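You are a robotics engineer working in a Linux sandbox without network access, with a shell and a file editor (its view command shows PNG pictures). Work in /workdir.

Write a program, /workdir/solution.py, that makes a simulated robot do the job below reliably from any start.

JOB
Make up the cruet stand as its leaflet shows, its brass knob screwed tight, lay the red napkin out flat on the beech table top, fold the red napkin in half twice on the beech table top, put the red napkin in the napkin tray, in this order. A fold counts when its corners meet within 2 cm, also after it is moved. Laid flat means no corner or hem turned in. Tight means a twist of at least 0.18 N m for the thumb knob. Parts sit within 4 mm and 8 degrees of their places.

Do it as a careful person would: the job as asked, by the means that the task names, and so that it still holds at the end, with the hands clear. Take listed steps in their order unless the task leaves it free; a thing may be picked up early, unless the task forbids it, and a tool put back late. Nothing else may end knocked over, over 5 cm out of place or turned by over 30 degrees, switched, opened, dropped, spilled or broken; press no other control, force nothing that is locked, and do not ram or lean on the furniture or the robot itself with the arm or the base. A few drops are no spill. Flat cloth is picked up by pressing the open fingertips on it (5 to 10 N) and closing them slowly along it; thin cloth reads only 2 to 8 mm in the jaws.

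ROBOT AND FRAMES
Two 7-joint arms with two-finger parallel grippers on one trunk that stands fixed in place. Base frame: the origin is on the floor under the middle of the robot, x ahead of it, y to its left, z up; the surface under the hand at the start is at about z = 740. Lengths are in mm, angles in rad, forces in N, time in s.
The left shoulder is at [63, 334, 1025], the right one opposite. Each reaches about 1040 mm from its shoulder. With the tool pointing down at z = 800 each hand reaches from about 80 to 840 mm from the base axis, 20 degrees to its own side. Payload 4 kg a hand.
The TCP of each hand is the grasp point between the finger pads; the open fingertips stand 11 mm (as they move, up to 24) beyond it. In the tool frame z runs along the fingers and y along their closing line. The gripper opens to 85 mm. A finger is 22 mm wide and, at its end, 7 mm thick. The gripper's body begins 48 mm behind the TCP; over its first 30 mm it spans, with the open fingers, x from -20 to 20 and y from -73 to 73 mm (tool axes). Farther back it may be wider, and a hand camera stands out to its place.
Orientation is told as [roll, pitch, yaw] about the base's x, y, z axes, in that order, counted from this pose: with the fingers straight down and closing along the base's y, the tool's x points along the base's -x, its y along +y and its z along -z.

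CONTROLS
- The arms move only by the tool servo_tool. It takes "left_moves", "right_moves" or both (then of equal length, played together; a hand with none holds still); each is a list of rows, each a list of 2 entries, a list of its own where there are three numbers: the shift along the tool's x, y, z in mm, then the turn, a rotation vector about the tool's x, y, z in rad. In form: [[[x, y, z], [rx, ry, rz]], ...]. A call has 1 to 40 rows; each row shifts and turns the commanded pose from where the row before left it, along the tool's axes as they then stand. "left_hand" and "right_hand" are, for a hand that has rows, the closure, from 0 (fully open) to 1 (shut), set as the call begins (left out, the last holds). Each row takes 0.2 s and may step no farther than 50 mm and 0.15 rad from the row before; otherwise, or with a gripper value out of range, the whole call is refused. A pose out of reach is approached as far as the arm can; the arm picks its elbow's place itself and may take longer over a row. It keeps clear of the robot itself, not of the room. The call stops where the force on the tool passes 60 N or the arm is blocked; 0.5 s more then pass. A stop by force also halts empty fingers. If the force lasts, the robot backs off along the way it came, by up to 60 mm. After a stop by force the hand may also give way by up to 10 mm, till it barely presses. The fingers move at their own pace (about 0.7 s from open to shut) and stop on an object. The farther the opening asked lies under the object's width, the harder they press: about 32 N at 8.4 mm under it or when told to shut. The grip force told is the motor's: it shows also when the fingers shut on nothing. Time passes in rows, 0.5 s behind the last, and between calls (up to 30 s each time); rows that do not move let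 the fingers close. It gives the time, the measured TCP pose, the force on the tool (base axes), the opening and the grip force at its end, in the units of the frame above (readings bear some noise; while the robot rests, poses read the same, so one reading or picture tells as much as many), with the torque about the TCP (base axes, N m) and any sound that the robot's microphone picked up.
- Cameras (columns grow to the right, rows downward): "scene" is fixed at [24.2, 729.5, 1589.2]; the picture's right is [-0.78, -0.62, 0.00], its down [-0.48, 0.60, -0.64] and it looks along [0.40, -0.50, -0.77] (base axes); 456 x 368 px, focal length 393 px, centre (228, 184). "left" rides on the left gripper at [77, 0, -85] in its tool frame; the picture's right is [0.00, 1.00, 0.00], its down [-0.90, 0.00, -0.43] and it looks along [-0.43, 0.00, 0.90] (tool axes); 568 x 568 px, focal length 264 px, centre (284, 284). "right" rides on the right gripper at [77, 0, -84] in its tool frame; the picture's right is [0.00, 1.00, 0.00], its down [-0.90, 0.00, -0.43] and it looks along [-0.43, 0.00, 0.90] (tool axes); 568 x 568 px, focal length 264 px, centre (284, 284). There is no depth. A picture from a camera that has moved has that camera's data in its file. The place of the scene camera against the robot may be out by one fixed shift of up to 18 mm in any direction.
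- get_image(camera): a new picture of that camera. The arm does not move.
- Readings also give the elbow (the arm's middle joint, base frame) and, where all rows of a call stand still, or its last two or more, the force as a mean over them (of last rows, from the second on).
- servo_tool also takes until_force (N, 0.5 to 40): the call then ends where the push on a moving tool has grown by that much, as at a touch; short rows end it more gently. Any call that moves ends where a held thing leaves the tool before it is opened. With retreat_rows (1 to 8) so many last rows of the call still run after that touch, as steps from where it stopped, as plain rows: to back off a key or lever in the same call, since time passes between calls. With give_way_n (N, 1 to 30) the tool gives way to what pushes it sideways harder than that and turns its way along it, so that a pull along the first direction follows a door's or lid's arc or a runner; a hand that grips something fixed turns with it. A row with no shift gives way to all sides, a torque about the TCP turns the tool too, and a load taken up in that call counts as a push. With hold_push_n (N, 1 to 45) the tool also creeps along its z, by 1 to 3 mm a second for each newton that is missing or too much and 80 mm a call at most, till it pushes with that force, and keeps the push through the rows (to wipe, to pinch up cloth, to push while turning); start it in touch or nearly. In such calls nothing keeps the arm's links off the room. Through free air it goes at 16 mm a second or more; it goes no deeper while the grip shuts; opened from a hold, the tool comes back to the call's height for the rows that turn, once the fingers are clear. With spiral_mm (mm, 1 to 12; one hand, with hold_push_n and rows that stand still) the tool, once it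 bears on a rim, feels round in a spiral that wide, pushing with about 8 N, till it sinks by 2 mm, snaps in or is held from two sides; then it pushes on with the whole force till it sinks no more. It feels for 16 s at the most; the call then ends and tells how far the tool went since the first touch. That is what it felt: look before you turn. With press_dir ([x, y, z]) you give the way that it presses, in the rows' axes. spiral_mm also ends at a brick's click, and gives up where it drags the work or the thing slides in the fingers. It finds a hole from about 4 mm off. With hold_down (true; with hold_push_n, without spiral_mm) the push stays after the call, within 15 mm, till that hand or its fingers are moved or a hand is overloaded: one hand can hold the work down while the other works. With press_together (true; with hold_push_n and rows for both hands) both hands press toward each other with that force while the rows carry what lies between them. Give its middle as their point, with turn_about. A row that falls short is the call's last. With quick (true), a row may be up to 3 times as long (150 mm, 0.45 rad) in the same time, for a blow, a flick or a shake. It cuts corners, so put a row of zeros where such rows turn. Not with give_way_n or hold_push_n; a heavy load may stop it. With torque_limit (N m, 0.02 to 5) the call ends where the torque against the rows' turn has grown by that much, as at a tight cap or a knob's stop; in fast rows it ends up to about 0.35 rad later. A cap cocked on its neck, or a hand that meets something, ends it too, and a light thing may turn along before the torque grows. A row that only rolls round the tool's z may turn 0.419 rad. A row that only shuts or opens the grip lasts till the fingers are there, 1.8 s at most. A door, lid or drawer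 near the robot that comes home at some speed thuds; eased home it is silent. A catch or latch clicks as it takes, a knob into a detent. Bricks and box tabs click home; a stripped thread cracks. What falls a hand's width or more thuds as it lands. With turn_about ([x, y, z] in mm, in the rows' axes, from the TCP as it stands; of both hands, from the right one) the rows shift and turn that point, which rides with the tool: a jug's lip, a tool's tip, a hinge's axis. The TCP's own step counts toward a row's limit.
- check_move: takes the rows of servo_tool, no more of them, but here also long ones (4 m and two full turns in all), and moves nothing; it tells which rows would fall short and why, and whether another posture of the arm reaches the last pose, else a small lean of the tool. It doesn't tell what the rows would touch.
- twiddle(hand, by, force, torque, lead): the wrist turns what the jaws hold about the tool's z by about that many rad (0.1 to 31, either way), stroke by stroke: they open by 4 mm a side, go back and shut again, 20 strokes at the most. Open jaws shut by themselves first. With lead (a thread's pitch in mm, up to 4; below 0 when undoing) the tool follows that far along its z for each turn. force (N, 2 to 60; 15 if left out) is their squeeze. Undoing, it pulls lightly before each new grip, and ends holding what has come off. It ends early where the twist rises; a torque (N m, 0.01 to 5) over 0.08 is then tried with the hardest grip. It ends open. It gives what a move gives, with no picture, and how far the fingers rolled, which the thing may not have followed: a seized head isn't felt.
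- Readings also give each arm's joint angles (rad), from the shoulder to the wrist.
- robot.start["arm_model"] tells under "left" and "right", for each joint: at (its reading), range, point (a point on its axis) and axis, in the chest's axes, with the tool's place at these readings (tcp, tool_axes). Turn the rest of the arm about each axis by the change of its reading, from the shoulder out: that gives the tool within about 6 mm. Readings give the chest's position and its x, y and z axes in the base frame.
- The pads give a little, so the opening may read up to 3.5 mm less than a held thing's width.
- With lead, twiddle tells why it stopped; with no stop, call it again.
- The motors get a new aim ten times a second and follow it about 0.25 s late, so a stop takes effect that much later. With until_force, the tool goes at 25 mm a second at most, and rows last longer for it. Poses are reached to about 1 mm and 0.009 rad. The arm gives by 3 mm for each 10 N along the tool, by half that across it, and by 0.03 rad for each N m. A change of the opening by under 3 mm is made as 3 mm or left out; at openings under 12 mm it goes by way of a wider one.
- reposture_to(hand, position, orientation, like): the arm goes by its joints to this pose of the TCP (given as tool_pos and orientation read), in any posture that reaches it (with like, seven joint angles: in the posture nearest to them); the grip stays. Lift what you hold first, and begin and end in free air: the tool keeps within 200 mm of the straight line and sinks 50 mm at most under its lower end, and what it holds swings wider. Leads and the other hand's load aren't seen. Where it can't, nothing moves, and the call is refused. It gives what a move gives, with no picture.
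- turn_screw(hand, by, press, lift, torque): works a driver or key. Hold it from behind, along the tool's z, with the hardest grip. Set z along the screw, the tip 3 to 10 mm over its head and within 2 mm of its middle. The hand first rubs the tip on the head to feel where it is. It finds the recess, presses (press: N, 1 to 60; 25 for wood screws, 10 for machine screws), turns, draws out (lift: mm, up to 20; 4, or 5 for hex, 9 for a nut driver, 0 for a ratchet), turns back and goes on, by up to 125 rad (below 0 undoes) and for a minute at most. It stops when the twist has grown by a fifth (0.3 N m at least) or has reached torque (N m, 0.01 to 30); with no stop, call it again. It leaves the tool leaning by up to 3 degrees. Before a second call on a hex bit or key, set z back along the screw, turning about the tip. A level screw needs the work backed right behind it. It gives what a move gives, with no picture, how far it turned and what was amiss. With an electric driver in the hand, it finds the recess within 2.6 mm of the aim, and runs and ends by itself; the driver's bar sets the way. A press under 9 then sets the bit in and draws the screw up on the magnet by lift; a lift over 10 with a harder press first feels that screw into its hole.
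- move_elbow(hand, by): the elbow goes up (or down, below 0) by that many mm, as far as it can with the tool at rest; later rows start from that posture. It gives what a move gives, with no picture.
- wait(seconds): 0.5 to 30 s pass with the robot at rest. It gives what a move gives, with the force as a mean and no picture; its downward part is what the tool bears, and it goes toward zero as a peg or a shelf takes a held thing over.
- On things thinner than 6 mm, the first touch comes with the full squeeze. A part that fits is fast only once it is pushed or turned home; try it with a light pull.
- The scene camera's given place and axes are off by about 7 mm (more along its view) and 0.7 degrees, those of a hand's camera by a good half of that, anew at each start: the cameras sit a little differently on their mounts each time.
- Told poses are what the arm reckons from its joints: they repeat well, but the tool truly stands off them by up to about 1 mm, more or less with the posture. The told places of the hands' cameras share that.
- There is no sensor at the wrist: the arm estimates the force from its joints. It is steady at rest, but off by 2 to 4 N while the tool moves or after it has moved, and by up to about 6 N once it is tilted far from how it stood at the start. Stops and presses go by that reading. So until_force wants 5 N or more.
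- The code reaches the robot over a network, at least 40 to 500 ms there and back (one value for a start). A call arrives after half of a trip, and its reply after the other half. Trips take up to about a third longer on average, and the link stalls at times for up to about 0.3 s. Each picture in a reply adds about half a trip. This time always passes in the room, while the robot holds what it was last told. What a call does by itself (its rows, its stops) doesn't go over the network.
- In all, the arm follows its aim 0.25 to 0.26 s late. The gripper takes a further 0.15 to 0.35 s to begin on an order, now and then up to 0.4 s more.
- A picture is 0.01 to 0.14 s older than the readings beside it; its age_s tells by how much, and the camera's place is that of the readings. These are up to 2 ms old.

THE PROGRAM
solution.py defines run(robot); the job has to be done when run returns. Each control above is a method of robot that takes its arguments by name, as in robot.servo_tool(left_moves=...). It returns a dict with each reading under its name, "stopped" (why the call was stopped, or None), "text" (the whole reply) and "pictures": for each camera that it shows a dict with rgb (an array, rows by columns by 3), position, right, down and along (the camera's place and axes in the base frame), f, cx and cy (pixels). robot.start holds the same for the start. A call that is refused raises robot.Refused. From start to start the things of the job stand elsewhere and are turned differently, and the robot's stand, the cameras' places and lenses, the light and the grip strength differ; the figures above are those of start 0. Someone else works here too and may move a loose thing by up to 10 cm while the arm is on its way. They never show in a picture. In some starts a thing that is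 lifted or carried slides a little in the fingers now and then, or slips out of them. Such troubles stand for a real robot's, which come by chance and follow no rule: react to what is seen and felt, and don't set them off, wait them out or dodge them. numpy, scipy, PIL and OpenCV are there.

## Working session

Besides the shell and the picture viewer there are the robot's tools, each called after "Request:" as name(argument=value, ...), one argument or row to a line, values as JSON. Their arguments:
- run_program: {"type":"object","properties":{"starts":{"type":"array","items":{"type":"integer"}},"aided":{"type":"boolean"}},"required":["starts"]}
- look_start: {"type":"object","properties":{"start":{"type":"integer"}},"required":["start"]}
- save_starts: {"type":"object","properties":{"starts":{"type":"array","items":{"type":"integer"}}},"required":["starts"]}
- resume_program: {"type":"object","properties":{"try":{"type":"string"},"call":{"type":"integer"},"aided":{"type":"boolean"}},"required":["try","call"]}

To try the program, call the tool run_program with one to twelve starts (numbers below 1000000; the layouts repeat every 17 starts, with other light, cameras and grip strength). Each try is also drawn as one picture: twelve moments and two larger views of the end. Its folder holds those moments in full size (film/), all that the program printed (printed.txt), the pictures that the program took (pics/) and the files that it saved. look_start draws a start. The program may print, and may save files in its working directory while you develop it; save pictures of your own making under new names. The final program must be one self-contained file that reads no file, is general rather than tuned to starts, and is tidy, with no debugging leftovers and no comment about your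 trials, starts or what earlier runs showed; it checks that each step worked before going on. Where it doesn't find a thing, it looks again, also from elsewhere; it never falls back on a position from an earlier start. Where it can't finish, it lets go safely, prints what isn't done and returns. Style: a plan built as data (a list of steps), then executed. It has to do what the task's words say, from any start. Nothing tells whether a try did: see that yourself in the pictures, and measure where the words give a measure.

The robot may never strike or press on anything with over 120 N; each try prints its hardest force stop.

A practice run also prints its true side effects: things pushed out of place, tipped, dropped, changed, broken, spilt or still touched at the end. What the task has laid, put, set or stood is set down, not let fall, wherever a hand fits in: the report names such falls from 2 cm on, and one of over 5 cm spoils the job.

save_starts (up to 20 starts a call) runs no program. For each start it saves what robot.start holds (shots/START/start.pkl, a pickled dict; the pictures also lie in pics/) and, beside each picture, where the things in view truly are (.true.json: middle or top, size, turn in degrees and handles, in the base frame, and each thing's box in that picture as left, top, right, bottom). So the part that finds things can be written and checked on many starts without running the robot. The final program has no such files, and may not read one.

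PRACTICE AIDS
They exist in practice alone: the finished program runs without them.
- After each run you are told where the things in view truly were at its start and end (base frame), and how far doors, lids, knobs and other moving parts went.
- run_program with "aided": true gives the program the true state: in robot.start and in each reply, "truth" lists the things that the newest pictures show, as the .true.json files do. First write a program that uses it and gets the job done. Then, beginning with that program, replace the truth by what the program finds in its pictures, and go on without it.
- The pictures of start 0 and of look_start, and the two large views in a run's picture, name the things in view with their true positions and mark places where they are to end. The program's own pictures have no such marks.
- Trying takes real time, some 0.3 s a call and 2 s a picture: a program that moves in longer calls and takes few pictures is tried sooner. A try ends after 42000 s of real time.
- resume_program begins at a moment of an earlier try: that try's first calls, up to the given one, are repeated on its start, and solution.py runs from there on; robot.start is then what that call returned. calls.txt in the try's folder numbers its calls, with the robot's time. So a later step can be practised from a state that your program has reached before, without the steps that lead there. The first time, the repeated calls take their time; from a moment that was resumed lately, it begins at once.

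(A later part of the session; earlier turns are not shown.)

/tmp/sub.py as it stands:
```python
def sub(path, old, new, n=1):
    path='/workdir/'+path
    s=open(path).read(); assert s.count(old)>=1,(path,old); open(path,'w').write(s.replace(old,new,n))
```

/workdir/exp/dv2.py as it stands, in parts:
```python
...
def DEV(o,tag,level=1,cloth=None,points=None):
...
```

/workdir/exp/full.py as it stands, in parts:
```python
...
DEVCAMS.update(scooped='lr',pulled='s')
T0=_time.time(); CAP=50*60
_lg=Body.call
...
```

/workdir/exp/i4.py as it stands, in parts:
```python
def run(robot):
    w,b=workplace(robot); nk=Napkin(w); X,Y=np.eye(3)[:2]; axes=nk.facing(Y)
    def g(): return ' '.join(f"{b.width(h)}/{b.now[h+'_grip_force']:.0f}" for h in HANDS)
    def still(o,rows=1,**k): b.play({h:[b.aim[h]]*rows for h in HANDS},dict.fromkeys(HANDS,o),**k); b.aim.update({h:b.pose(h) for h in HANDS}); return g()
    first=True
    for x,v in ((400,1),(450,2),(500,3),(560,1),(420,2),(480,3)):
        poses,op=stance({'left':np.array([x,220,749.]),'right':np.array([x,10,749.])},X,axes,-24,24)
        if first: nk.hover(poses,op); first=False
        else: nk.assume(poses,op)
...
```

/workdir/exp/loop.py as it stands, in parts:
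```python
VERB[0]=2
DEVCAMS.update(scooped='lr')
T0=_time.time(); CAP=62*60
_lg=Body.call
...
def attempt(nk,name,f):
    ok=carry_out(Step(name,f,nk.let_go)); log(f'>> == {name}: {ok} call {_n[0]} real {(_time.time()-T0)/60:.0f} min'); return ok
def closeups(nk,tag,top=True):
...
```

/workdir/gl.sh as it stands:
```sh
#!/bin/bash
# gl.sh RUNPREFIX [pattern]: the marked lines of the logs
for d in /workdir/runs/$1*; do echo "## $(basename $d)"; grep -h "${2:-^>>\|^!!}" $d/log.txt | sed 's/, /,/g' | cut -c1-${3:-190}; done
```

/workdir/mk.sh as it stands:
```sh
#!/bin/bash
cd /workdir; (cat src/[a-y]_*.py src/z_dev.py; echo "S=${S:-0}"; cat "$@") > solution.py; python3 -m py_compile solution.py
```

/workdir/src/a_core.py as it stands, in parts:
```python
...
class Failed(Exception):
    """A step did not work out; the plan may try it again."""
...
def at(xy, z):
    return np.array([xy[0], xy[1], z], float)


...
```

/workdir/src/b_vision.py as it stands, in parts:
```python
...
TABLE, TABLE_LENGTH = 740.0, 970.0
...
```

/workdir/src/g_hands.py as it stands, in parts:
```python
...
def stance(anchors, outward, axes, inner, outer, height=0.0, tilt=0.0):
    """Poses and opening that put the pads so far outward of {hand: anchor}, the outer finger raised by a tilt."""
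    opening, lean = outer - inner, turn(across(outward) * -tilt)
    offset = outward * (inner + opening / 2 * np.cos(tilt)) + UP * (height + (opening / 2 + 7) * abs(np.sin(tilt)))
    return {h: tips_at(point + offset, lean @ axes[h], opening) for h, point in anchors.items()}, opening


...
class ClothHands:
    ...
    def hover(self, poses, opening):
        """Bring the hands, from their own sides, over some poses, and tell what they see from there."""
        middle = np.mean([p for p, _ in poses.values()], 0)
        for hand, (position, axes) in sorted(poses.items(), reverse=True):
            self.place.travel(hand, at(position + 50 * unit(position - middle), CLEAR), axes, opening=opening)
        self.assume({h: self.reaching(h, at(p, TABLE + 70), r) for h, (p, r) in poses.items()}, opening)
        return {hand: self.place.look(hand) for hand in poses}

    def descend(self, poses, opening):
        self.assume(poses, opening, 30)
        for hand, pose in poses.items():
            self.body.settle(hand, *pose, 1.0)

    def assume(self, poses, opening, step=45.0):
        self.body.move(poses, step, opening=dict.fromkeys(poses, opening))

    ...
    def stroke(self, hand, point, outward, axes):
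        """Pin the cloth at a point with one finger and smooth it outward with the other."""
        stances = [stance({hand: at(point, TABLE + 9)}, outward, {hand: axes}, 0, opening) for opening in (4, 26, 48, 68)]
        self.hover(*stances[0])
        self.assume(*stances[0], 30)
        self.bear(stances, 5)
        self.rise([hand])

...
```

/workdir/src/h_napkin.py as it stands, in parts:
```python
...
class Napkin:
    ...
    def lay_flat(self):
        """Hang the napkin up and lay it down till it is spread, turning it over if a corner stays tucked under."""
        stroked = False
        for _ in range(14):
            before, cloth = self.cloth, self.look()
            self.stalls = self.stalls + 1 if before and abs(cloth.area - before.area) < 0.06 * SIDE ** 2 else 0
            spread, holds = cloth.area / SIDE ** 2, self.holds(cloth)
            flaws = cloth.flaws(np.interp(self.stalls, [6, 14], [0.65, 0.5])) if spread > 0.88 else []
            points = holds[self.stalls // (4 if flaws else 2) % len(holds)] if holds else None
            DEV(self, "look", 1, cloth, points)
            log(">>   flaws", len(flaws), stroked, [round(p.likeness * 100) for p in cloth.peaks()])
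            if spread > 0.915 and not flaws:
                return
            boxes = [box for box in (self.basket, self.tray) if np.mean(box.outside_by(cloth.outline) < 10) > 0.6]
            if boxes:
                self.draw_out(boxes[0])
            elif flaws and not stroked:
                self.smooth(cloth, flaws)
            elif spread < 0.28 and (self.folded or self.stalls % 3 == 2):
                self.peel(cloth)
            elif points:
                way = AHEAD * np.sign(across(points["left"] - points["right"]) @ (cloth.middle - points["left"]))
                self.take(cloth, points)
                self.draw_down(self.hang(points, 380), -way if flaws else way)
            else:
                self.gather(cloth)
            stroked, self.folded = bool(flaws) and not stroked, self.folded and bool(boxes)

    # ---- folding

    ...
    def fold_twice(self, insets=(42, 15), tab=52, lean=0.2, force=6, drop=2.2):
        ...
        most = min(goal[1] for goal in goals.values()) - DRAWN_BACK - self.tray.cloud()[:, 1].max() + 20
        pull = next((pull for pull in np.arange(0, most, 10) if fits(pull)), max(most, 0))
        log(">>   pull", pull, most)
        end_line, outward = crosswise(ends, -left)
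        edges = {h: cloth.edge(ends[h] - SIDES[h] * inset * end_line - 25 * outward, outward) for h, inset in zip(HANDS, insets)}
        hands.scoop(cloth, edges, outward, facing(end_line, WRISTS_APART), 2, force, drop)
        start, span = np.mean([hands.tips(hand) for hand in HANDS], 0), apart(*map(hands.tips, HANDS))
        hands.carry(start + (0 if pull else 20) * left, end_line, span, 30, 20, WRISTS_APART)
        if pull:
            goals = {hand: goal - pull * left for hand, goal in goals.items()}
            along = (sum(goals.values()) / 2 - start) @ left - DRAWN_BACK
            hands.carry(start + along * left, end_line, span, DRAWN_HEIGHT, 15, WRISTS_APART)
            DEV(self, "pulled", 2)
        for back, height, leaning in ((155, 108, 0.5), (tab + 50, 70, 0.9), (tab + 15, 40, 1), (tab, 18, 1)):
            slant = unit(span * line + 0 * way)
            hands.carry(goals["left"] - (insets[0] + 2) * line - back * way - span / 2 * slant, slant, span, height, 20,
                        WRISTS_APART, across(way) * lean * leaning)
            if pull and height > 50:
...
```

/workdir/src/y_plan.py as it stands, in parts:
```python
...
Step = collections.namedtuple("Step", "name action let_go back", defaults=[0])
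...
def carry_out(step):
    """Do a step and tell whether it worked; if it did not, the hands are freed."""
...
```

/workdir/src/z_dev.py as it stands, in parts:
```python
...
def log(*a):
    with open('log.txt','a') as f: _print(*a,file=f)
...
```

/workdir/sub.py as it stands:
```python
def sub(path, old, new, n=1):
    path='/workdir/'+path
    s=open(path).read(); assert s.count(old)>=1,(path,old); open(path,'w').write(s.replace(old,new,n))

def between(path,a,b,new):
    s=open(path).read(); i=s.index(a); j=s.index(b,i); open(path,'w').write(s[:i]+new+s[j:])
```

View /workdir/v/a.png

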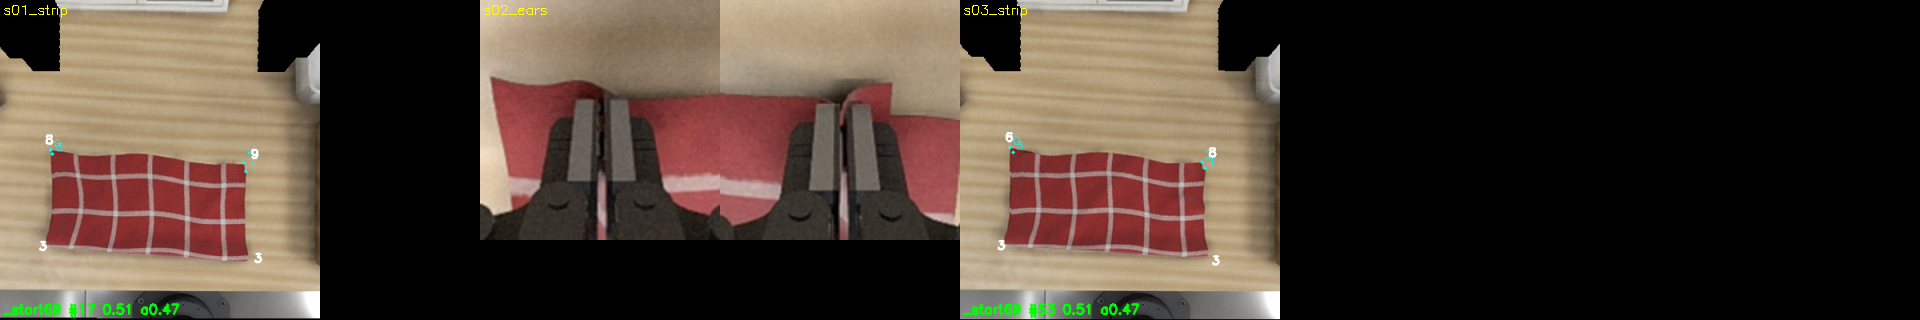

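```bash
cd /workdir; python3 - <<'E'
exec(open('/workdir/sub.py').read())
G,H='src/g_hands.py','src/h_napkin.py'
sub(G,'''        stances = [stance({hand: at(point, TABLE + 9)}, outward, {hand: axes}, 0, opening) for opening in (4, 26, 48, 68)]
        self.hover(*stances[0])
        self.assume(*stances[0], 30)
''','''        stances = [stance({hand: at(point, TABLE + 9)}, outward, {hand: axes}, 0, w, tilt=0.025) for w in (4, 26, 48, 68)]
        self.hover(*stances[0])
        self.descend(*stances[0])
''')
sub(H,'''        if pull:
            goals = {hand: goal''','''        DEV(self, "lifted", 2)
        if pull:
            goals = {hand: goal''')
sub(H,'''            stroked, self.folded = bool(flaws) and not stroked, self.folded and bool(boxes)
''','''            stroked, self.folded = bool(flaws) and not stroked, self.folded and bool(boxes)
        raise Failed("the napkin would not lie flat")
''')
s=open('exp/loop.py').read()
s=s.replace("DEVCAMS.update(scooped='lr')","DEVCAMS.update(scooped='l',lifted='lr',down='l')")
s=''.join(l for l in s.splitlines(True) if "'pat'" not in l)
s=s.replace("    ok=carry_out(Step(name,f,nk.let_go));","""    def g():
        try: f()
        except (Failed,SystemExit): raise
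        except Exception:
            import traceback; log('!! EXC',traceback.format_exc()); raise Failed('exception')
    ok=carry_out(Step(name,g,nk.let_go));""").replace('CAP=62*60','CAP=50*60')
open('exp/loop.py','w').write(s)
E
sed -n '/def lay_flat/,/# ---- folding/p' src/h_napkin.py | tail -8; S=0 ./mk.sh exp/dv2.py exp/loop.py; df -h /workdir | tail -1
```

```text
                self.take(cloth, points)
                self.draw_down(self.hang(points, 380), -way if flaws else way)
            else:
                self.gather(cloth)
            stroked, self.folded = bool(flaws) and not stroked, self.folded and bool(boxes)
        raise Failed("the napkin would not lie flat")

    # ---- folding
/dev/vda        252G  4.7G   77G   6% /
```

Request:
run_program(
  starts=[78,80,81,82,83,84,85,86,87,88,89,90],
  aided=true,
)

```text
start 78: the program ran to its end; ended at 1584 s after 755 calls; force stops 0; side effects: tt napkin is still touched; picture: runs/158_start78/film.png
truly, at the start (base frame, mm): cruet stand middle [633.0, 317.0, 803.0], turned -4.0 degrees; handle post middle [464.0, 329.0, 796.0], turned -92.0 degrees; salt shaker middle [339.0, 191.0, 778.0], turned -53.0 degrees; pepper shaker middle [556.0, 151.0, 778.0], turned -170.0 degrees; sesame oil cruet middle [529.0, 69.0, 784.0], turned -12.0 degrees; rice vinegar cruet middle [448.0, 1.0, 784.0], turned 9.0 degrees; thumb knob middle [353.0, 390.0, 751.0], turned -68.0 degrees; red napkin middle [722.0, -320.0, 770.0], its own corners [[682.0, -197.0, 759.0], [629.0, -376.0, 756.0], [782.0, -439.0, 757.0], [809.0, -262.0, 757.0]], 32% lying open; beech table top top [648.0, -50.0, 740.0], turned -90.0 degrees; napkin tray top [458.0, -370.0, 745.0], turned -90.0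 degrees; peg board middle [434.0, 330.0, 755.0], turned -92.0 degrees; napkin tray middle [458.0, -370.0, 754.0], turned -90.0 degrees; leaflet middle [869.0, 173.0, 873.0], turned -87.0 degrees
truly, at the end (base frame, mm): cruet stand middle [633.0, 317.0, 803.0], turned -4.0 degrees; handle post middle [632.0, 317.0, 810.0], turned -90.0 degrees; salt shaker middle [591.0, 280.0, 790.0], turned -15.0 degrees; pepper shaker middle [669.0, 275.0, 790.0], turned -35.0 degrees; sesame oil cruet middle [595.0, 359.0, 796.0], turned -79.0 degrees; red napkin middle [447.0, 29.0, 743.0], its own corners [[341.0, 203.0, 746.0], [594.0, 141.0, 740.0], [590.0, -103.0, 740.0], [385.0, -104.0, 746.0]], 77% lying open; beech table top top [648.0, -50.0, 740.0], turned -90.0 degrees; napkin tray top [458.0, -370.0, 745.0], turned -90.0 degrees; peg board middle [434.0, 330.0, 755.0], turned -92.0 degrees; linen basket middle [720.0, -321.0, 758.0], turned -100.0 degrees; leaflet middle [869.0, 173.0, 873.0], turned -87.0 degrees; napkin tray middle [458.0, -370.0, 754.0], turned -90.0 degrees
All steps are done.

start 80: the program ran to its end; ended at 1456 s after 757 calls; force stops 0; side effects: tt napkin is still touched; picture: runs/158_start80/film.png
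truly, at the start (base frame, mm): cruet stand middle [590.0, 252.0, 803.0], turned -155.0 degrees; handle post middle [467.0, 420.0, 796.0], turned -74.0 degrees; salt shaker middle [394.0, 246.0, 778.0], turned 158.0 degrees; pepper shaker middle [336.0, 480.0, 778.0], turned 87.0 degrees; sesame oil cruet middle [319.0, 317.0, 784.0], turned 26.0 degrees; rice vinegar cruet middle [383.0, 64.0, 784.0], turned -24.0 degrees; thumb knob middle [335.0, 191.0, 751.0], turned 137.0 degrees; red napkin middle [720.0, -308.0, 770.0], its own corners [[713.0, -179.0, 759.0], [615.0, -338.0, 756.0], [746.0, -439.0, 757.0], [819.0, -275.0, 757.0]], 32% lying open; beech table top top [598.0, 0.0, 740.0], turned -90.0 degrees; napkin tray top [408.0, -320.0, 745.0], turned -90.0 degrees; peg board middle [438.0, 412.0, 755.0], turned -74.0 degrees; leaflet middle [815.0, 256.0, 873.0], turned -95.0 degrees; napkin tray middle [408.0, -320.0, 754.0], turned -90.0 degrees
truly, at the end (base frame, mm): cruet stand middle [611.0, 395.0, 803.0], turned -166.0 degrees; handle post middle [612.0, 395.0, 810.0], turned -101.0 degrees; salt shaker middle [639.0, 442.0, 790.0], turned 35.0 degrees; pepper shaker middle [563.0, 423.0, 790.0], turned 47.0 degrees; sesame oil cruet middle [658.0, 366.0, 796.0], turned 158.0 degrees; rice vinegar cruet middle [582.0, 347.0, 796.0], turned 34.0 degrees; thumb knob middle [611.0, 395.0, 865.0], turned 73.0 degrees; red napkin middle [298.0, 37.0, 1049.0], its own corners [[324.0, 140.0, 1090.0], [363.0, -85.0, 1090.0], [361.0, -93.0, 1091.0], [314.0, 163.0, 1055.0]], 29% lying open; beech table top top [598.0, 0.0, 740.0], turned -90.0 degrees; napkin tray top [408.0, -320.0, 745.0], turned -90.0 degrees; napkin tray middle [408.0, -320.0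, 754.0], turned -90.0 degrees
All steps are done.

start 81: the program ran to its end; ended at 1676 s after 811 calls; force stops 0; side effects: tt napkin is still touched; picture: runs/158_start81/film.png
truly, at the start (base frame, mm): cruet stand middle [671.0, 417.0, 803.0], turned 101.0 degrees; handle post middle [466.0, 494.0, 796.0], turned -102.0 degrees; salt shaker middle [585.0, 541.0, 778.0], turned -48.0 degrees; pepper shaker middle [565.0, 174.0, 778.0], turned 53.0 degrees; sesame oil cruet middle [415.0, 179.0, 784.0], turned 151.0 degrees; rice vinegar cruet middle [404.0, 423.0, 784.0], turned 0.0 degrees; thumb knob middle [404.0, 589.0, 751.0], turned 107.0 degrees; red napkin middle [766.0, -114.0, 770.0], its own corners [[735.0, 12.0, 759.0], [669.0, -163.0, 756.0], [816.0, -238.0, 757.0], [857.0, -63.0, 757.0]], 32% lying open; beech table top top [698.0, 100.0, 740.0], turned -90.0 degrees; napkin tray top [508.0, -220.0, 745.0], turned -90.0 degrees; peg board middle [436.0, 500.0, 755.0], turned -102.0 degrees; napkin tray middle [508.0, -220.0, 754.0], turned -90.0 degrees
truly, at the end (base frame, mm): cruet stand middle [672.0, 496.0, 803.0], turned 101.0 degrees; handle post middle [672.0, 495.0, 810.0], turned -66.0 degrees; salt shaker middle [717.0, 464.0, 790.0], turned 99.0 degrees; pepper shaker middle [702.0, 541.0, 790.0], turned -74.0 degrees; sesame oil cruet middle [641.0, 450.0, 796.0], turned 36.0 degrees; rice vinegar cruet middle [626.0, 526.0, 796.0], turned -28.0 degrees; thumb knob middle [672.0, 496.0, 865.0], turned 97.0 degrees; red napkin middle [520.0, 205.0, 742.0], its own corners [[670.0, 376.0, 743.0], [677.0, 70.0, 752.0], [380.0, 65.0, 741.0], [364.0, 306.0, 742.0]], 90% lying open; beech table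 top top [698.0, 100.0, 740.0], turned -90.0 degrees; peg board middle [436.0, 500.0, 755.0], turned -102.0 degrees; napkin tray middle [508.0, -220.0, 754.0], turned -90.0 degrees; linen basket middle [764.0, -114.0, 758.0], turned -105.0 degrees
Trouble with 'put the post over the rod': the handle post has turned in the fingers
Trouble with 'put the sesame oil cruet in its well': stopped in row 3 (left hand): the held thing left the tool; the commanded pose is now the measured one
All steps are done.

start 82: the program ran to its end; ended at 1590 s after 774 calls; force stops 0; side effects: tt napkin is still touched; picture: runs/158_start82/film.png
truly, at the start (base frame, mm): cruet stand middle [667.0, 110.0, 803.0], turned -113.0 degrees; handle post middle [538.0, 392.0, 796.0], turned -74.0 degrees; salt shaker middle [517.0, 266.0, 778.0], turned 53.0 degrees; pepper shaker middle [479.0, 37.0, 778.0], turned 44.0 degrees; sesame oil cruet middle [444.0, 277.0, 784.0], turned -143.0 degrees; rice vinegar cruet middle [600.0, 284.0, 784.0], turned 17.0 degrees; thumb knob middle [612.0, 341.0, 751.0], turned -60.0 degrees; red napkin middle [798.0, -372.0, 770.0], its own corners [[808.0, -242.0, 759.0], [691.0, -388.0, 756.0], [808.0, -504.0, 757.0], [901.0, -351.0, 757.0]], 32% lying open; beech table top top [698.0, -50.0, 740.0], turned -90.0 degrees; napkin tray top [508.0, -370.0, 745.0], turned -90.0 degrees; napkin tray middle [508.0, -370.0, 754.0], turned -90.0 degrees; peg board middle [509.0, 383.0, 755.0], turned -74.0 degrees; leaflet middle [922.0, 174.0, 873.0], turned -92.0 degrees; linen basket middle [797.0, -372.0, 758.0], turned -122.0 degrees
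truly, at the end (base frame, mm): cruet stand middle [670.0, 345.0, 803.0], turned -107.0 degrees; handle post middle [670.0, 345.0, 810.0], turned -9.0 degrees; salt shaker middle [644.0, 394.0, 790.0], turned -23.0 degrees; pepper shaker middle [621.0, 318.0, 790.0], turned 74.0 degrees; sesame oil cruet middle [720.0, 371.0, 796.0], turned 66.0 degrees; rice vinegar cruet middle [696.0, 295.0, 796.0], turned 129.0 degrees; thumb knob middle [670.0, 345.0, 865.0], turned -26.0 degrees; red napkin middle [559.0, 22.0, 962.0], its own corners [[517.0, 139.0, 1059.0], [558.0, 159.0, 827.0], [516.0, -89.0, 841.0], [518.0, -89.0, 1071.0]], 15% lying open; beech table top top [698.0, -50.0, 740.0], turned -90.0 degrees; napkin tray top [508.0, -370.0, 745.0], turned -90.0 degrees; peg board middle [509.0, 383.0, 755.0], turned -74.0 degrees
All steps are done.
Trouble with 'fold1': the fingers took too much of the corners
Trouble with 'fold1': the fingers took too much of the corners
Trouble with 'fold1': the napkin is not in the left hand

start 83: the program ran to its end; ended at 1568 s after 751 calls; force stops 0; side effects: tt napkin is still touched; picture: runs/158_start83/film.png
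truly, at the start (base frame, mm): cruet stand middle [669.0, 289.0, 803.0], turned 38.0 degrees; handle post middle [435.0, 493.0, 796.0], turned -93.0 degrees; salt shaker middle [427.0, 377.0, 778.0], turned -131.0 degrees; pepper shaker middle [499.0, 169.0, 778.0], turned 22.0 degrees; sesame oil cruet middle [603.0, 469.0, 784.0], turned -74.0 degrees; rice vinegar cruet middle [436.0, 311.0, 784.0], turned -118.0 degrees; thumb knob middle [355.0, 541.0, 751.0], turned 91.0 degrees; red napkin middle [724.0, -161.0, 770.0], its own corners [[630.0, -71.0, 759.0], [669.0, -254.0, 756.0], [833.0, -238.0, 757.0], [773.0, -68.0, 757.0]], 31% lying open; beech table top top [648.0, 50.0, 740.0], turned -90.0 degrees; napkin tray top [458.0, -270.0, 745.0], turned -90.0 degrees; peg board middle [406.0, 495.0, 755.0], turned -94.0 degrees; napkin tray middle [458.0, -270.0, 754.0], turned -90.0 degrees; leaflet middle [882.0, 300.0, 873.0], turned -90.0 degrees; linen basket middle [723.0, -162.0, 758.0], turned -72.0 degrees
truly, at the end (base frame, mm): cruet stand middle [670.0, 445.0, 803.0], turned -33.0 degrees; handle post middle [670.0, 446.0, 810.0], turned -153.0 degrees; salt shaker middle [681.0, 391.0, 790.0], turned -18.0 degrees; pepper shaker middle [724.0, 457.0, 790.0], turned -143.0 degrees; sesame oil cruet middle [615.0, 433.0, 796.0], turned -89.0 degrees; rice vinegar cruet middle [658.0, 500.0, 796.0], turned 121.0 degrees; thumb knob middle [670.0, 445.0, 865.0], turned 73.0 degrees; red napkin middle [576.0, 163.0, 743.0], its own corners [[650.0, 1.0, 741.0], [649.0, 2.0, 742.0], [653.0, 317.0, 741.0], [650.0, 312.0, 741.0]], 51% lying open; beech table top top [648.0, 50.0, 740.0], turned -90.0 degrees; peg board middle [405.0, 495.0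, 755.0], turned -94.0 degrees; linen basket middle [722.0, -162.0, 758.0], turned -71.0 degrees; leaflet middle [882.0, 300.0, 873.0], turned -90.0 degrees; napkin tray middle [458.0, -270.0, 754.0], turned -90.0 degrees
All steps are done.
Trouble with 'fold2': stopped in row 1 (left hand): the arm was blocked (hand on the other arm); the commanded pose is now the measured one
Trouble with 'fold2': stopped in row 1 (left hand): the arm was blocked (hand on the other arm); the commanded pose is now the measured one

start 84: the program ran to its end; ended at 1545 s after 748 calls; force stops 0; side effects: tt napkin is still touched; picture: runs/158_start84/film.png
truly, at the start (base frame, mm): cruet stand middle [702.0, 248.0, 803.0], turned -81.0 degrees; handle post middle [561.0, 331.0, 796.0], turned -88.0 degrees; salt shaker middle [431.0, 136.0, 778.0], turned -94.0 degrees; pepper shaker middle [549.0, 237.0, 778.0], turned -71.0 degrees; sesame oil cruet middle [449.0, 38.0, 784.0], turned 39.0 degrees; rice vinegar cruet middle [577.0, 98.0, 784.0], turned 77.0 degrees; thumb knob middle [634.0, 85.0, 751.0], turned -90.0 degrees; red napkin middle [793.0, -384.0, 770.0], its own corners [[738.0, -266.0, 759.0], [707.0, -451.0, 756.0], [866.0, -495.0, 757.0], [872.0, -316.0, 757.0]], 31% lying open; beech table top top [748.0, -100.0, 740.0], turned -90.0 degrees; napkin tray top [558.0, -420.0, 745.0], turned -90.0 degrees; peg board middle [531.0, 330.0, 755.0], turned -88.0 degrees; napkin tray middle [558.0, -420.0, 754.0], turned -90.0 degrees
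truly, at the end (base frame, mm): cruet stand middle [707.0, 295.0, 803.0], turned -82.0 degrees; salt shaker middle [663.0, 327.0, 790.0], turned -153.0 degrees; rice vinegar cruet middle [751.0, 261.0, 796.0], turned -140.0 degrees; red napkin middle [620.0, -8.0, 757.0], its own corners [[795.0, 134.0, 741.0], [515.0, 127.0, 796.0], [499.0, -116.0, 795.0], [750.0, -165.0, 741.0]], 81% lying open; beech table top top [748.0, -100.0, 740.0], turned -90.0 degrees; napkin tray top [558.0, -420.0, 745.0], turned -90.0 degrees; peg board middle [531.0, 330.0, 755.0], turned -88.0 degrees; napkin tray middle [558.0, -420.0, 754.0], turned -90.0 degrees; linen basket middle [791.0, -385.0, 758.0], turned -93.0 degrees; leaflet middle [945.0, 17.0, 873.0], turned -82.0 degrees
All steps are done.

start 85: the program ran to its end; ended at 1332 s after 720 calls; force stops 0; side effects: tt napkin is still touched; picture: runs/158_start85/film.png
truly, at the start (base frame, mm): cruet stand middle [625.0, 358.0, 803.0], turned -108.0 degrees; handle post middle [487.0, 543.0, 796.0], turned -90.0 degrees; salt shaker middle [344.0, 370.0, 778.0], turned -42.0 degrees; pepper shaker middle [376.0, 288.0, 778.0], turned 62.0 degrees; sesame oil cruet middle [481.0, 378.0, 784.0], turned -110.0 degrees; rice vinegar cruet middle [376.0, 443.0, 784.0], turned -11.0 degrees; thumb knob middle [441.0, 585.0, 751.0], turned -153.0 degrees; red napkin middle [765.0, -213.0, 770.0], its own corners [[749.0, -84.0, 759.0], [663.0, -251.0, 756.0], [801.0, -341.0, 757.0], [862.0, -172.0, 757.0]], 32% lying open; beech table top top [648.0, 100.0, 740.0], turned -90.0 degrees; napkin tray top [458.0, -220.0, 745.0], turned -90.0 degrees; napkin tray middle [458.0, -220.0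, 754.0], turned -90.0 degrees; linen basket middle [764.0, -213.0, 758.0], turned -111.0 degrees; peg board middle [457.0, 543.0, 755.0], turned -90.0 degrees; leaflet middle [848.0, 332.0, 873.0], turned -89.0 degrees
truly, at the end (base frame, mm): cruet stand middle [621.0, 495.0, 803.0], turned -111.0 degrees; handle post middle [621.0, 494.0, 810.0], turned -70.0 degrees; salt shaker middle [598.0, 546.0, 790.0], turned -103.0 degrees; pepper shaker middle [570.0, 472.0, 790.0], turned 84.0 degrees; sesame oil cruet middle [672.0, 517.0, 796.0], turned 101.0 degrees; rice vinegar cruet middle [644.0, 444.0, 796.0], turned 101.0 degrees; thumb knob middle [621.0, 495.0, 865.0], turned -88.0 degrees; red napkin middle [484.0, 134.0, 748.0], its own corners [[647.0, 242.0, 758.0], [624.0, 15.0, 749.0], [329.0, -12.0, 751.0], [354.0, 290.0, 759.0]], 87% lying open; beech table top top [648.0, 100.0, 740.0], turned -90.0 degrees; leaflet middle [848.0, 332.0, 873.0], turned -89.0 degrees; linen basket middle [759.0, -217.0, 758.0], turned -112.0 degrees; napkin tray middle [458.0, -220.0, 754.0], turned -90.0 degrees; peg board middle [457.0, 543.0, 755.0], turned -90.0 degrees
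All steps are done.

start 86: the program ran to its end; ended at 1541 s after 821 calls; force stops 0; side effects: tt napkin is still touched; picture: runs/158_start86/film.png
truly, at the start (base frame, mm): cruet stand middle [659.0, 187.0, 803.0], turned -142.0 degrees; handle post middle [492.0, 449.0, 796.0], turned -94.0 degrees; salt shaker middle [414.0, 209.0, 778.0], turned 176.0 degrees; pepper shaker middle [530.0, 344.0, 778.0], turned -1.0 degrees; sesame oil cruet middle [402.0, 363.0, 784.0], turned -102.0 degrees; rice vinegar cruet middle [408.0, 119.0, 784.0], turned 19.0 degrees; thumb knob middle [589.0, 456.0, 751.0], turned 152.0 degrees; red napkin middle [741.0, -240.0, 770.0], its own corners [[677.0, -126.0, 759.0], [661.0, -313.0, 756.0], [822.0, -345.0, 757.0], [815.0, -165.0, 757.0]], 33% lying open; beech table top top [698.0, 50.0, 740.0], turned -90.0 degrees; napkin tray top [508.0, -270.0, 745.0], turned -90.0 degrees; napkin tray middle [508.0, -270.0, 754.0], turned -90.0 degrees; linen basket middle [740.0, -241.0, 758.0], turned -89.0 degrees; peg board middle [462.0, 451.0, 755.0], turned -94.0 degrees
truly, at the end (base frame, mm): cruet stand middle [662.0, 441.0, 803.0], turned -145.0 degrees; handle post middle [662.0, 440.0, 810.0], turned -33.0 degrees; salt shaker middle [672.0, 496.0, 790.0], turned 70.0 degrees; pepper shaker middle [607.0, 451.0, 790.0], turned -9.0 degrees; sesame oil cruet middle [716.0, 431.0, 796.0], turned 85.0 degrees; rice vinegar cruet middle [651.0, 387.0, 796.0], turned 101.0 degrees; thumb knob middle [662.0, 441.0, 865.0], turned 104.0 degrees; red napkin middle [408.0, 283.0, 755.0], its own corners [[479.0, 305.0, 741.0], [455.0, 310.0, 741.0], [500.0, 299.0, 741.0], [496.0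, 275.0, 753.0]], 13% lying open; beech table top top [698.0, 50.0, 740.0], turned -90.0 degrees; napkin tray top [508.0, -270.0, 745.0], turned -90.0 degrees; peg board middle [462.0, 451.0, 755.0], turned -94.0 degrees; splash collar middle [473.0, -565.0, 753.0], turned -90.0 degrees; napkin tray middle [508.0, -270.0, 754.0], turned -90.0 degrees
All steps are done.

start 87: the program ran to its end; ended at 1555 s after 829 calls; force stops 0; side effects: tt napkin is still touched; picture: runs/158_start87/film.png
truly, at the start (base frame, mm): cruet stand middle [568.0, 281.0, 803.0], turned -31.0 degrees; handle post middle [463.0, 506.0, 796.0], turned -82.0 degrees; salt shaker middle [351.0, 174.0, 778.0], turned -4.0 degrees; pepper shaker middle [368.0, 572.0, 778.0], turned -167.0 degrees; sesame oil cruet middle [409.0, 251.0, 784.0], turned 179.0 degrees; rice vinegar cruet middle [576.0, 489.0, 784.0], turned 133.0 degrees; thumb knob middle [425.0, 579.0, 751.0], turned -160.0 degrees; red napkin middle [774.0, -151.0, 770.0], its own corners [[703.0, -42.0, 759.0], [700.0, -229.0, 756.0], [863.0, -250.0, 757.0], [843.0, -71.0, 757.0]], 32% lying open; beech table top top [648.0, 100.0, 740.0], turned -90.0 degrees; napkin tray top [458.0, -220.0, 745.0], turned -90.0 degrees; napkin tray middle [458.0, -220.0, 754.0], turned -90.0 degrees; brass thumb nut middle [483.0, 881.0, 748.0], turned -90.0 degrees; peg board middle [434.0, 502.0, 755.0], turned -82.0 degrees; brass thumb nut middle [483.0, 939.0, 748.0], turned -90.0 degrees; clamp bar middle [542.0, 965.0, 746.0], turned -90.0 degrees; linen basket middle [773.0, -152.0, 758.0], turned -85.0 degrees
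truly, at the end (base frame, mm): cruet stand middle [601.0, 497.0, 803.0], turned -32.0 degrees; handle post middle [601.0, 496.0, 810.0], turned -90.0 degrees; salt shaker middle [547.0, 484.0, 790.0], turned 4.0 degrees; pepper shaker middle [613.0, 443.0, 790.0], turned -62.0 degrees; sesame oil cruet middle [587.0, 551.0, 796.0], turned 96.0 degrees; rice vinegar cruet middle [654.0, 510.0, 796.0], turned -37.0 degrees; thumb knob middle [601.0, 497.0, 865.0], turned 164.0 degrees; red napkin middle [457.0, 196.0, 971.0], its own corners [[399.0, 370.0, 857.0], [440.0, 77.0, 798.0], [490.0, 58.0, 1060.0], [511.0, 300.0, 1072.0]], 20% lying open; beech table top top [648.0, 100.0, 740.0], turned -90.0 degrees; napkin tray top [458.0, -220.0, 745.0], turned -90.0 degrees; peg board middle [434.0, 502.0, 755.0], turned -82.0 degrees
All steps are done.
Trouble with 'fold1': the napkin is not in the right hand

start 88: the program ran to its end; ended at 1556 s after 685 calls; force stops 0; side effects: tt napkin is still touched; picture: runs/158_start88/film.png
truly, at the start (base frame, mm): cruet stand middle [580.0, 233.0, 803.0], turned 65.0 degrees; handle post middle [446.0, 401.0, 796.0], turned -91.0 degrees; salt shaker middle [618.0, 411.0, 778.0], turned 162.0 degrees; pepper shaker middle [351.0, 205.0, 778.0], turned 147.0 degrees; sesame oil cruet middle [357.0, 575.0, 784.0], turned 18.0 degrees; rice vinegar cruet middle [540.0, 532.0, 784.0], turned 27.0 degrees; thumb knob middle [414.0, 284.0, 751.0], turned 123.0 degrees; red napkin middle [733.0, -199.0, 770.0], its own corners [[739.0, -69.0, 759.0], [627.0, -219.0, 756.0], [747.0, -331.0, 757.0], [835.0, -175.0, 757.0]], 32% lying open; beech table top top [598.0, 100.0, 740.0],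 turned -90.0 degrees; napkin tray top [408.0, -220.0, 745.0], turned -90.0 degrees; napkin tray middle [408.0, -220.0, 754.0], turned -90.0 degrees; peg board middle [416.0, 402.0, 755.0], turned -91.0 degrees; linen basket middle [732.0, -199.0, 758.0], turned -121.0 degrees; leaflet middle [807.0, 312.0, 873.0], turned -86.0 degrees
truly, at the end (base frame, mm): cruet stand middle [584.0, 498.0, 803.0], turned 59.0 degrees; handle post middle [584.0, 499.0, 810.0], turned -82.0 degrees; salt shaker middle [598.0, 445.0, 790.0], turned -92.0 degrees; pepper shaker middle [637.0, 511.0, 790.0], turned -35.0 degrees; sesame oil cruet middle [530.0, 485.0, 796.0], turned 64.0 degrees; rice vinegar cruet middle [571.0, 552.0, 796.0], turned -49.0 degrees; thumb knob middle [584.0, 498.0, 865.0], turned 108.0 degrees; red napkin middle [570.0, 112.0, 754.0], its own corners [[639.0, -7.0, 758.0], [606.0, -7.0, 760.0], [649.0, 225.0, 752.0], [626.0, 222.0, 760.0]], 42% lying open; beech table top top [598.0, 100.0, 740.0], turned -90.0 degrees; napkin tray top [408.0, -220.0, 745.0], turned -90.0 degrees; leaflet middle [807.0, 312.0, 873.0], turned -86.0 degrees; linen basket middle [732.0, -196.0, 758.0], turned -121.0 degrees; peg board middle [416.0, 402.0, 755.0], turned -91.0 degrees; napkin tray middle [408.0, -220.0, 754.0], turned -90.0 degrees
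All steps are done.
Trouble with 'check2': the right hand cannot reach [414. 265. 910.]

start 89: the program ran to its end; ended at 1474 s after 794 calls; force stops 0; side effects: tt napkin is still touched; picture: runs/158_start89/film.png
truly, at the start (base frame, mm): cruet stand middle [565.0, 253.0, 803.0], turned -69.0 degrees; handle post middle [419.0, 491.0, 796.0], turned -93.0 degrees; salt shaker middle [400.0, 207.0, 778.0], turned 45.0 degrees; pepper shaker middle [279.0, 488.0, 778.0], turned 118.0 degrees; sesame oil cruet middle [468.0, 397.0, 784.0], turned -160.0 degrees; rice vinegar cruet middle [373.0, 306.0, 784.0], turned 91.0 degrees; thumb knob middle [346.0, 537.0, 756.0], turned 165.0 degrees; red napkin middle [661.0, -243.0, 770.0], its own corners [[610.0, -124.0, 759.0], [573.0, -307.0, 756.0], [730.0, -357.0, 757.0], [742.0, -178.0, 757.0]], 32% lying open; beech table top top [598.0, 50.0, 740.0], turned -90.0 degrees; napkin tray top [408.0, -270.0, 745.0], turned -90.0 degrees; napkin tray middle [408.0, -270.0, 754.0], turned -90.0 degrees; peg board middle [389.0, 492.0, 755.0], turned -93.0 degrees; leaflet middle [800.0, 292.0, 873.0], turned -86.0 degrees; linen basket middle [659.0, -244.0, 758.0], turned -95.0 degrees
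truly, at the end (base frame, mm): cruet stand middle [594.0, 445.0, 803.0], turned -68.0 degrees; handle post middle [594.0, 445.0, 810.0], turned -92.0 degrees; salt shaker middle [544.0, 467.0, 790.0], turned 45.0 degrees; pepper shaker middle [573.0, 394.0, 790.0], turned -167.0 degrees; sesame oil cruet middle [616.0, 496.0, 796.0], turned 87.0 degrees; rice vinegar cruet middle [646.0, 423.0, 796.0], turned -120.0 degrees; thumb knob middle [594.0, 445.0, 865.0], turned 148.0 degrees; red napkin middle [513.0, 77.0, 956.0], its own corners [[469.0, 207.0, 1062.0], [471.0, -38.0, 1058.0], [485.0, -67.0, 804.0], [524.0, 216.0, 829.0]], 15% lying open; beech table top top [598.0, 50.0, 740.0], turned -90.0 degrees; napkin tray top [408.0, -270.0, 745.0], turned -90.0 degrees; leaflet middle [800.0, 292.0, 873.0], turned -86.0 degrees; napkin tray middle [408.0, -270.0, 754.0], turned -90.0 degrees
All steps are done.

start 90: the program ran to its end; ended at 1443 s after 772 calls; force stops 0; side effects: tt napkin is still touched; picture: runs/158_start90/film.png
truly, at the start (base frame, mm): cruet stand middle [660.0, 368.0, 803.0], turned 120.0 degrees; handle post middle [409.0, 408.0, 796.0], turned -94.0 degrees; salt shaker middle [703.0, 171.0, 778.0], turned -126.0 degrees; pepper shaker middle [574.0, 91.0, 778.0], turned 171.0 degrees; sesame oil cruet middle [377.0, 173.0, 784.0], turned -54.0 degrees; rice vinegar cruet middle [369.0, 282.0, 784.0], turned -117.0 degrees; thumb knob middle [306.0, 410.0, 751.0], turned -31.0 degrees; red napkin middle [753.0, -267.0, 770.0], its own corners [[737.0, -138.0, 759.0], [651.0, -304.0, 756.0], [788.0, -395.0, 757.0], [850.0, -227.0, 757.0]], 32% lying open; beech table top top [648.0, 0.0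, 740.0], turned -90.0 degrees; napkin tray top [458.0, -320.0, 745.0], turned -90.0 degrees; napkin tray middle [458.0, -320.0, 754.0], turned -90.0 degrees; peg board middle [379.0, 410.0, 755.0], turned -94.0 degrees; linen basket middle [752.0, -267.0, 758.0], turned -111.0 degrees; leaflet middle [885.0, 261.0, 873.0], turned -90.0 degrees
truly, at the end (base frame, mm): cruet stand middle [660.0, 396.0, 803.0], turned 119.0 degrees; handle post middle [661.0, 396.0, 810.0], turned -85.0 degrees; salt shaker middle [714.0, 380.0, 790.0], turned 24.0 degrees; pepper shaker middle [676.0, 449.0, 790.0], turned 66.0 degrees; sesame oil cruet middle [645.0, 342.0, 796.0], turned 15.0 degrees; rice vinegar cruet middle [608.0, 410.0, 796.0], turned -109.0 degrees; thumb knob middle [660.0, 396.0, 865.0], turned -52.0 degrees; red napkin middle [504.0, 115.0, 1008.0], its own corners [[488.0, -45.0, 1059.0], [521.0, 173.0, 1025.0], [508.0, 289.0, 970.0], [511.0, 32.0, 824.0]], 14% lying open; beech table top top [648.0, 0.0, 740.0], turned -90.0 degrees; napkin tray top [458.0, -320.0, 745.0], turned -90.0 degrees; peg board middle [379.0, 410.0, 755.0], turned -94.0 degrees; napkin tray middle [458.0, -320.0, 754.0], turned -90.0 degrees
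All steps are done.
```

```bash
cd /workdir; cat > tl.py <<'E'
import sys,glob,re
for d in sorted(glob.glob(f'runs/{sys.argv[1]}*')):
    out=[]
    for l in open(d+'/log.txt'):
        if m:=re.match(r'>> look call (\d+) .* area ([\d.]+)',l): out.append(f'{float(m[2])*100:.0f}')
        elif m:=re.match(r'>>   flaws (\d) (\w)',l): out[-1]+='' if m[1]=='0' else ('s' if m[2]=='F' else 'f')+m[1]
        elif m:=re.match(r'>> RESULT(\w+) (\d+)',l): out.append(f'[R{m[1]}={m[2]}]')
        elif m:=re.match(r'!! FAILED (.*)',l): out.append('{'+m[1][:60]+'}')
        elif l.startswith('!! EXC'): out.append('EXC')
    print(d[-8:],*out)
E
python3 tl.py 158; python3 f1.py 158 | sed 's/taut[0-9]* [^ ]* [^ ]* laid/laid/' | cut -c1-200; ./gl.sh 158 '>>   ear' | tr -d '\n' | sed 's/>>   ear [a-z]*//g; s/## 158_start/\n/g'
```

```text
_start78 28 36 62 86 93 [R1=10] [R2=31] [R3=24] 24 25 31 44 80
_start80 28 43 80 91s1 91f1 81 91s1 93 [R1=17] [R2=28] [R3=20] 22 25 30 34
_start81 {put the post over the rod 33 the handle post has turned in t} {put the sesame oil cruet in its well 205 stopped in row 3 (l} 28 32 53 95s1 95f1 76 95 [R1=34] 47 36 92
_start82 23 47 83 94 {fold1 438 the fingers took too much of the corners} 95s1 94 {fold1 507 the fingers took too much of the corners} 94s1 94f1 77 95 {fold1 634 the napkin is not in the left hand} 34 40 78 83
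_start83 30 41 51 86 94 [R1=17] {fold2 513 stopped in row 1 (left hand): the arm was blocked } 45 91s1 57 93 [R1=9] {fold2 685 stopped in row 1 (left hand): the arm was blocked } 45 45
_start84 25 38 52 93 [R1=7] [R2=132] 25 42 47 41 77 94s1 94f1 80
_start85 28 53 55 93 [R1=5] [R2=42] 22 17 21 21 23 33 49
_start86 28 31 43 88s1 91f1 80 94s1 94f1 84 94s2 56 56 94s1 94 [R1=15] [R2=38] 25 14
_start87 28 37 50 94s2 95f1 83 88s1 89f1 80 97s1 96f1 81 94s1 95 {fold1 735 the napkin is not in the right hand} 25 79
_start88 28 46 58 84 90s1 90f1 78 96 [R1=11] {check2 628 the right hand cannot reach [414. 265. 910.]} [R2=53] 24 30
_start89 29 39 57 50 51 86 93s1 94f1 72 85 93s1 94f1 79 85
_start90 28 57 68 94 [R1=45] 48 94 [R1=10] [R2=33] 23 21 20 24 32 41
78 top[2, 1] pin 9,14,1 8,-16,-1 w1.9,1.9 laid 8,14,-3 9,-15,-4 | bot-goal 1,0,0 1,-5,-1 | top-goal 1,6,6 4,6,1 gw 313
80 top[2, 3] pin 14,11,-1 13,-14,-1 w2.0,2.0 laid 15,11,-4 11,-16,-2 | bot-goal -7,-4,0 -4,-11,-1 | top-goal 7,5,2 -1,6,3 gw 309
81 miss top[0, 1] pin 14,14,-2 13,-7,-2 w1.9,1.9 laid 15,17,-2 6,-12,-2 | bot-goal 3,13,1 0,7,0 | top-goal -1,2,15 -16,40,14 gw 310
83 top[3, 2] pin 9,15,-1 14,-12,-2 w1.9,1.5 laid 12,13,-2 12,-15,-4 | bot-goal 9,0,0 -1,-2,-1 | top-goal 2,8,0 0,15,3 gw 312
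83 top[2, 1] pin 6,12,-2 2,-16,-2 w1.9,1.9 laid 9,15,-1 3,-15,-2 | bot-goal 5,10,0 -1,-4,-1 | top-goal 0,16,0 1,4,0 gw 307
84 top[0, 3] pin 13,12,-1 18,-15,-1 w1.9,1.9 laid 16,15,-3 21,-14,-2 | bot-goal 1,4,0 3,2,1 | top-goal 6,3,1 3,8,2 gw 316
85 top[3, 2] pin 10,16,-1 10,-15,-2 w2.0,2.0 laid 12,14,-1 9,-15,-2 | bot-goal 3,11,2 4,-1,0 | top-goal 0,8,3 6,4,0 gw 308
86 top[2, 1] pin 10,13,-1 11,-14,-1 w2.0,2.0 laid 9,14,-3 12,-14,-3 | bot-goal 2,8,-1 1,4,0 | top-goal -2,17,-1 0,14,5 gw 316
88 top[3, 0] pin 17,14,-1 15,-14,-1 w2.1,2.1 laid 18,12,-1 13,-16,-3 | bot-goal 5,0,0 -2,-3,-1 | top-goal 3,4,2 1,6,2 gw 314
90 top[3, 2] pin 10,13,-1 12,-12,-2 w2.1,1.5 laid 12,15,-1 23,-12,-3 | bot-goal 10,-3,0 -2,-13,-1 | top-goal 0,3,0 40,3,3 gw 310
90 top[3, 2] pin 16,15,0 13,-13,-2 w2.1,2.1 laid 19,12,-2 11,-17,-2 | bot-goal 8,0,2 6,2,3 | top-goal 0,5,4 5,9,4 gw 315

78 8.0 7.0
80 11.5 11.5
81 12.5 None
82 10.5 16.5 None 19.5 7.0 10.0
83 8.0 13.5 5.5 2.5
84 12.5 17.0
85 9.5 7.0
86 8.5 9.0
87 18.0 5.0
88 15.5 14.0
89
90 9.5 11.5 15.5 12.0
```

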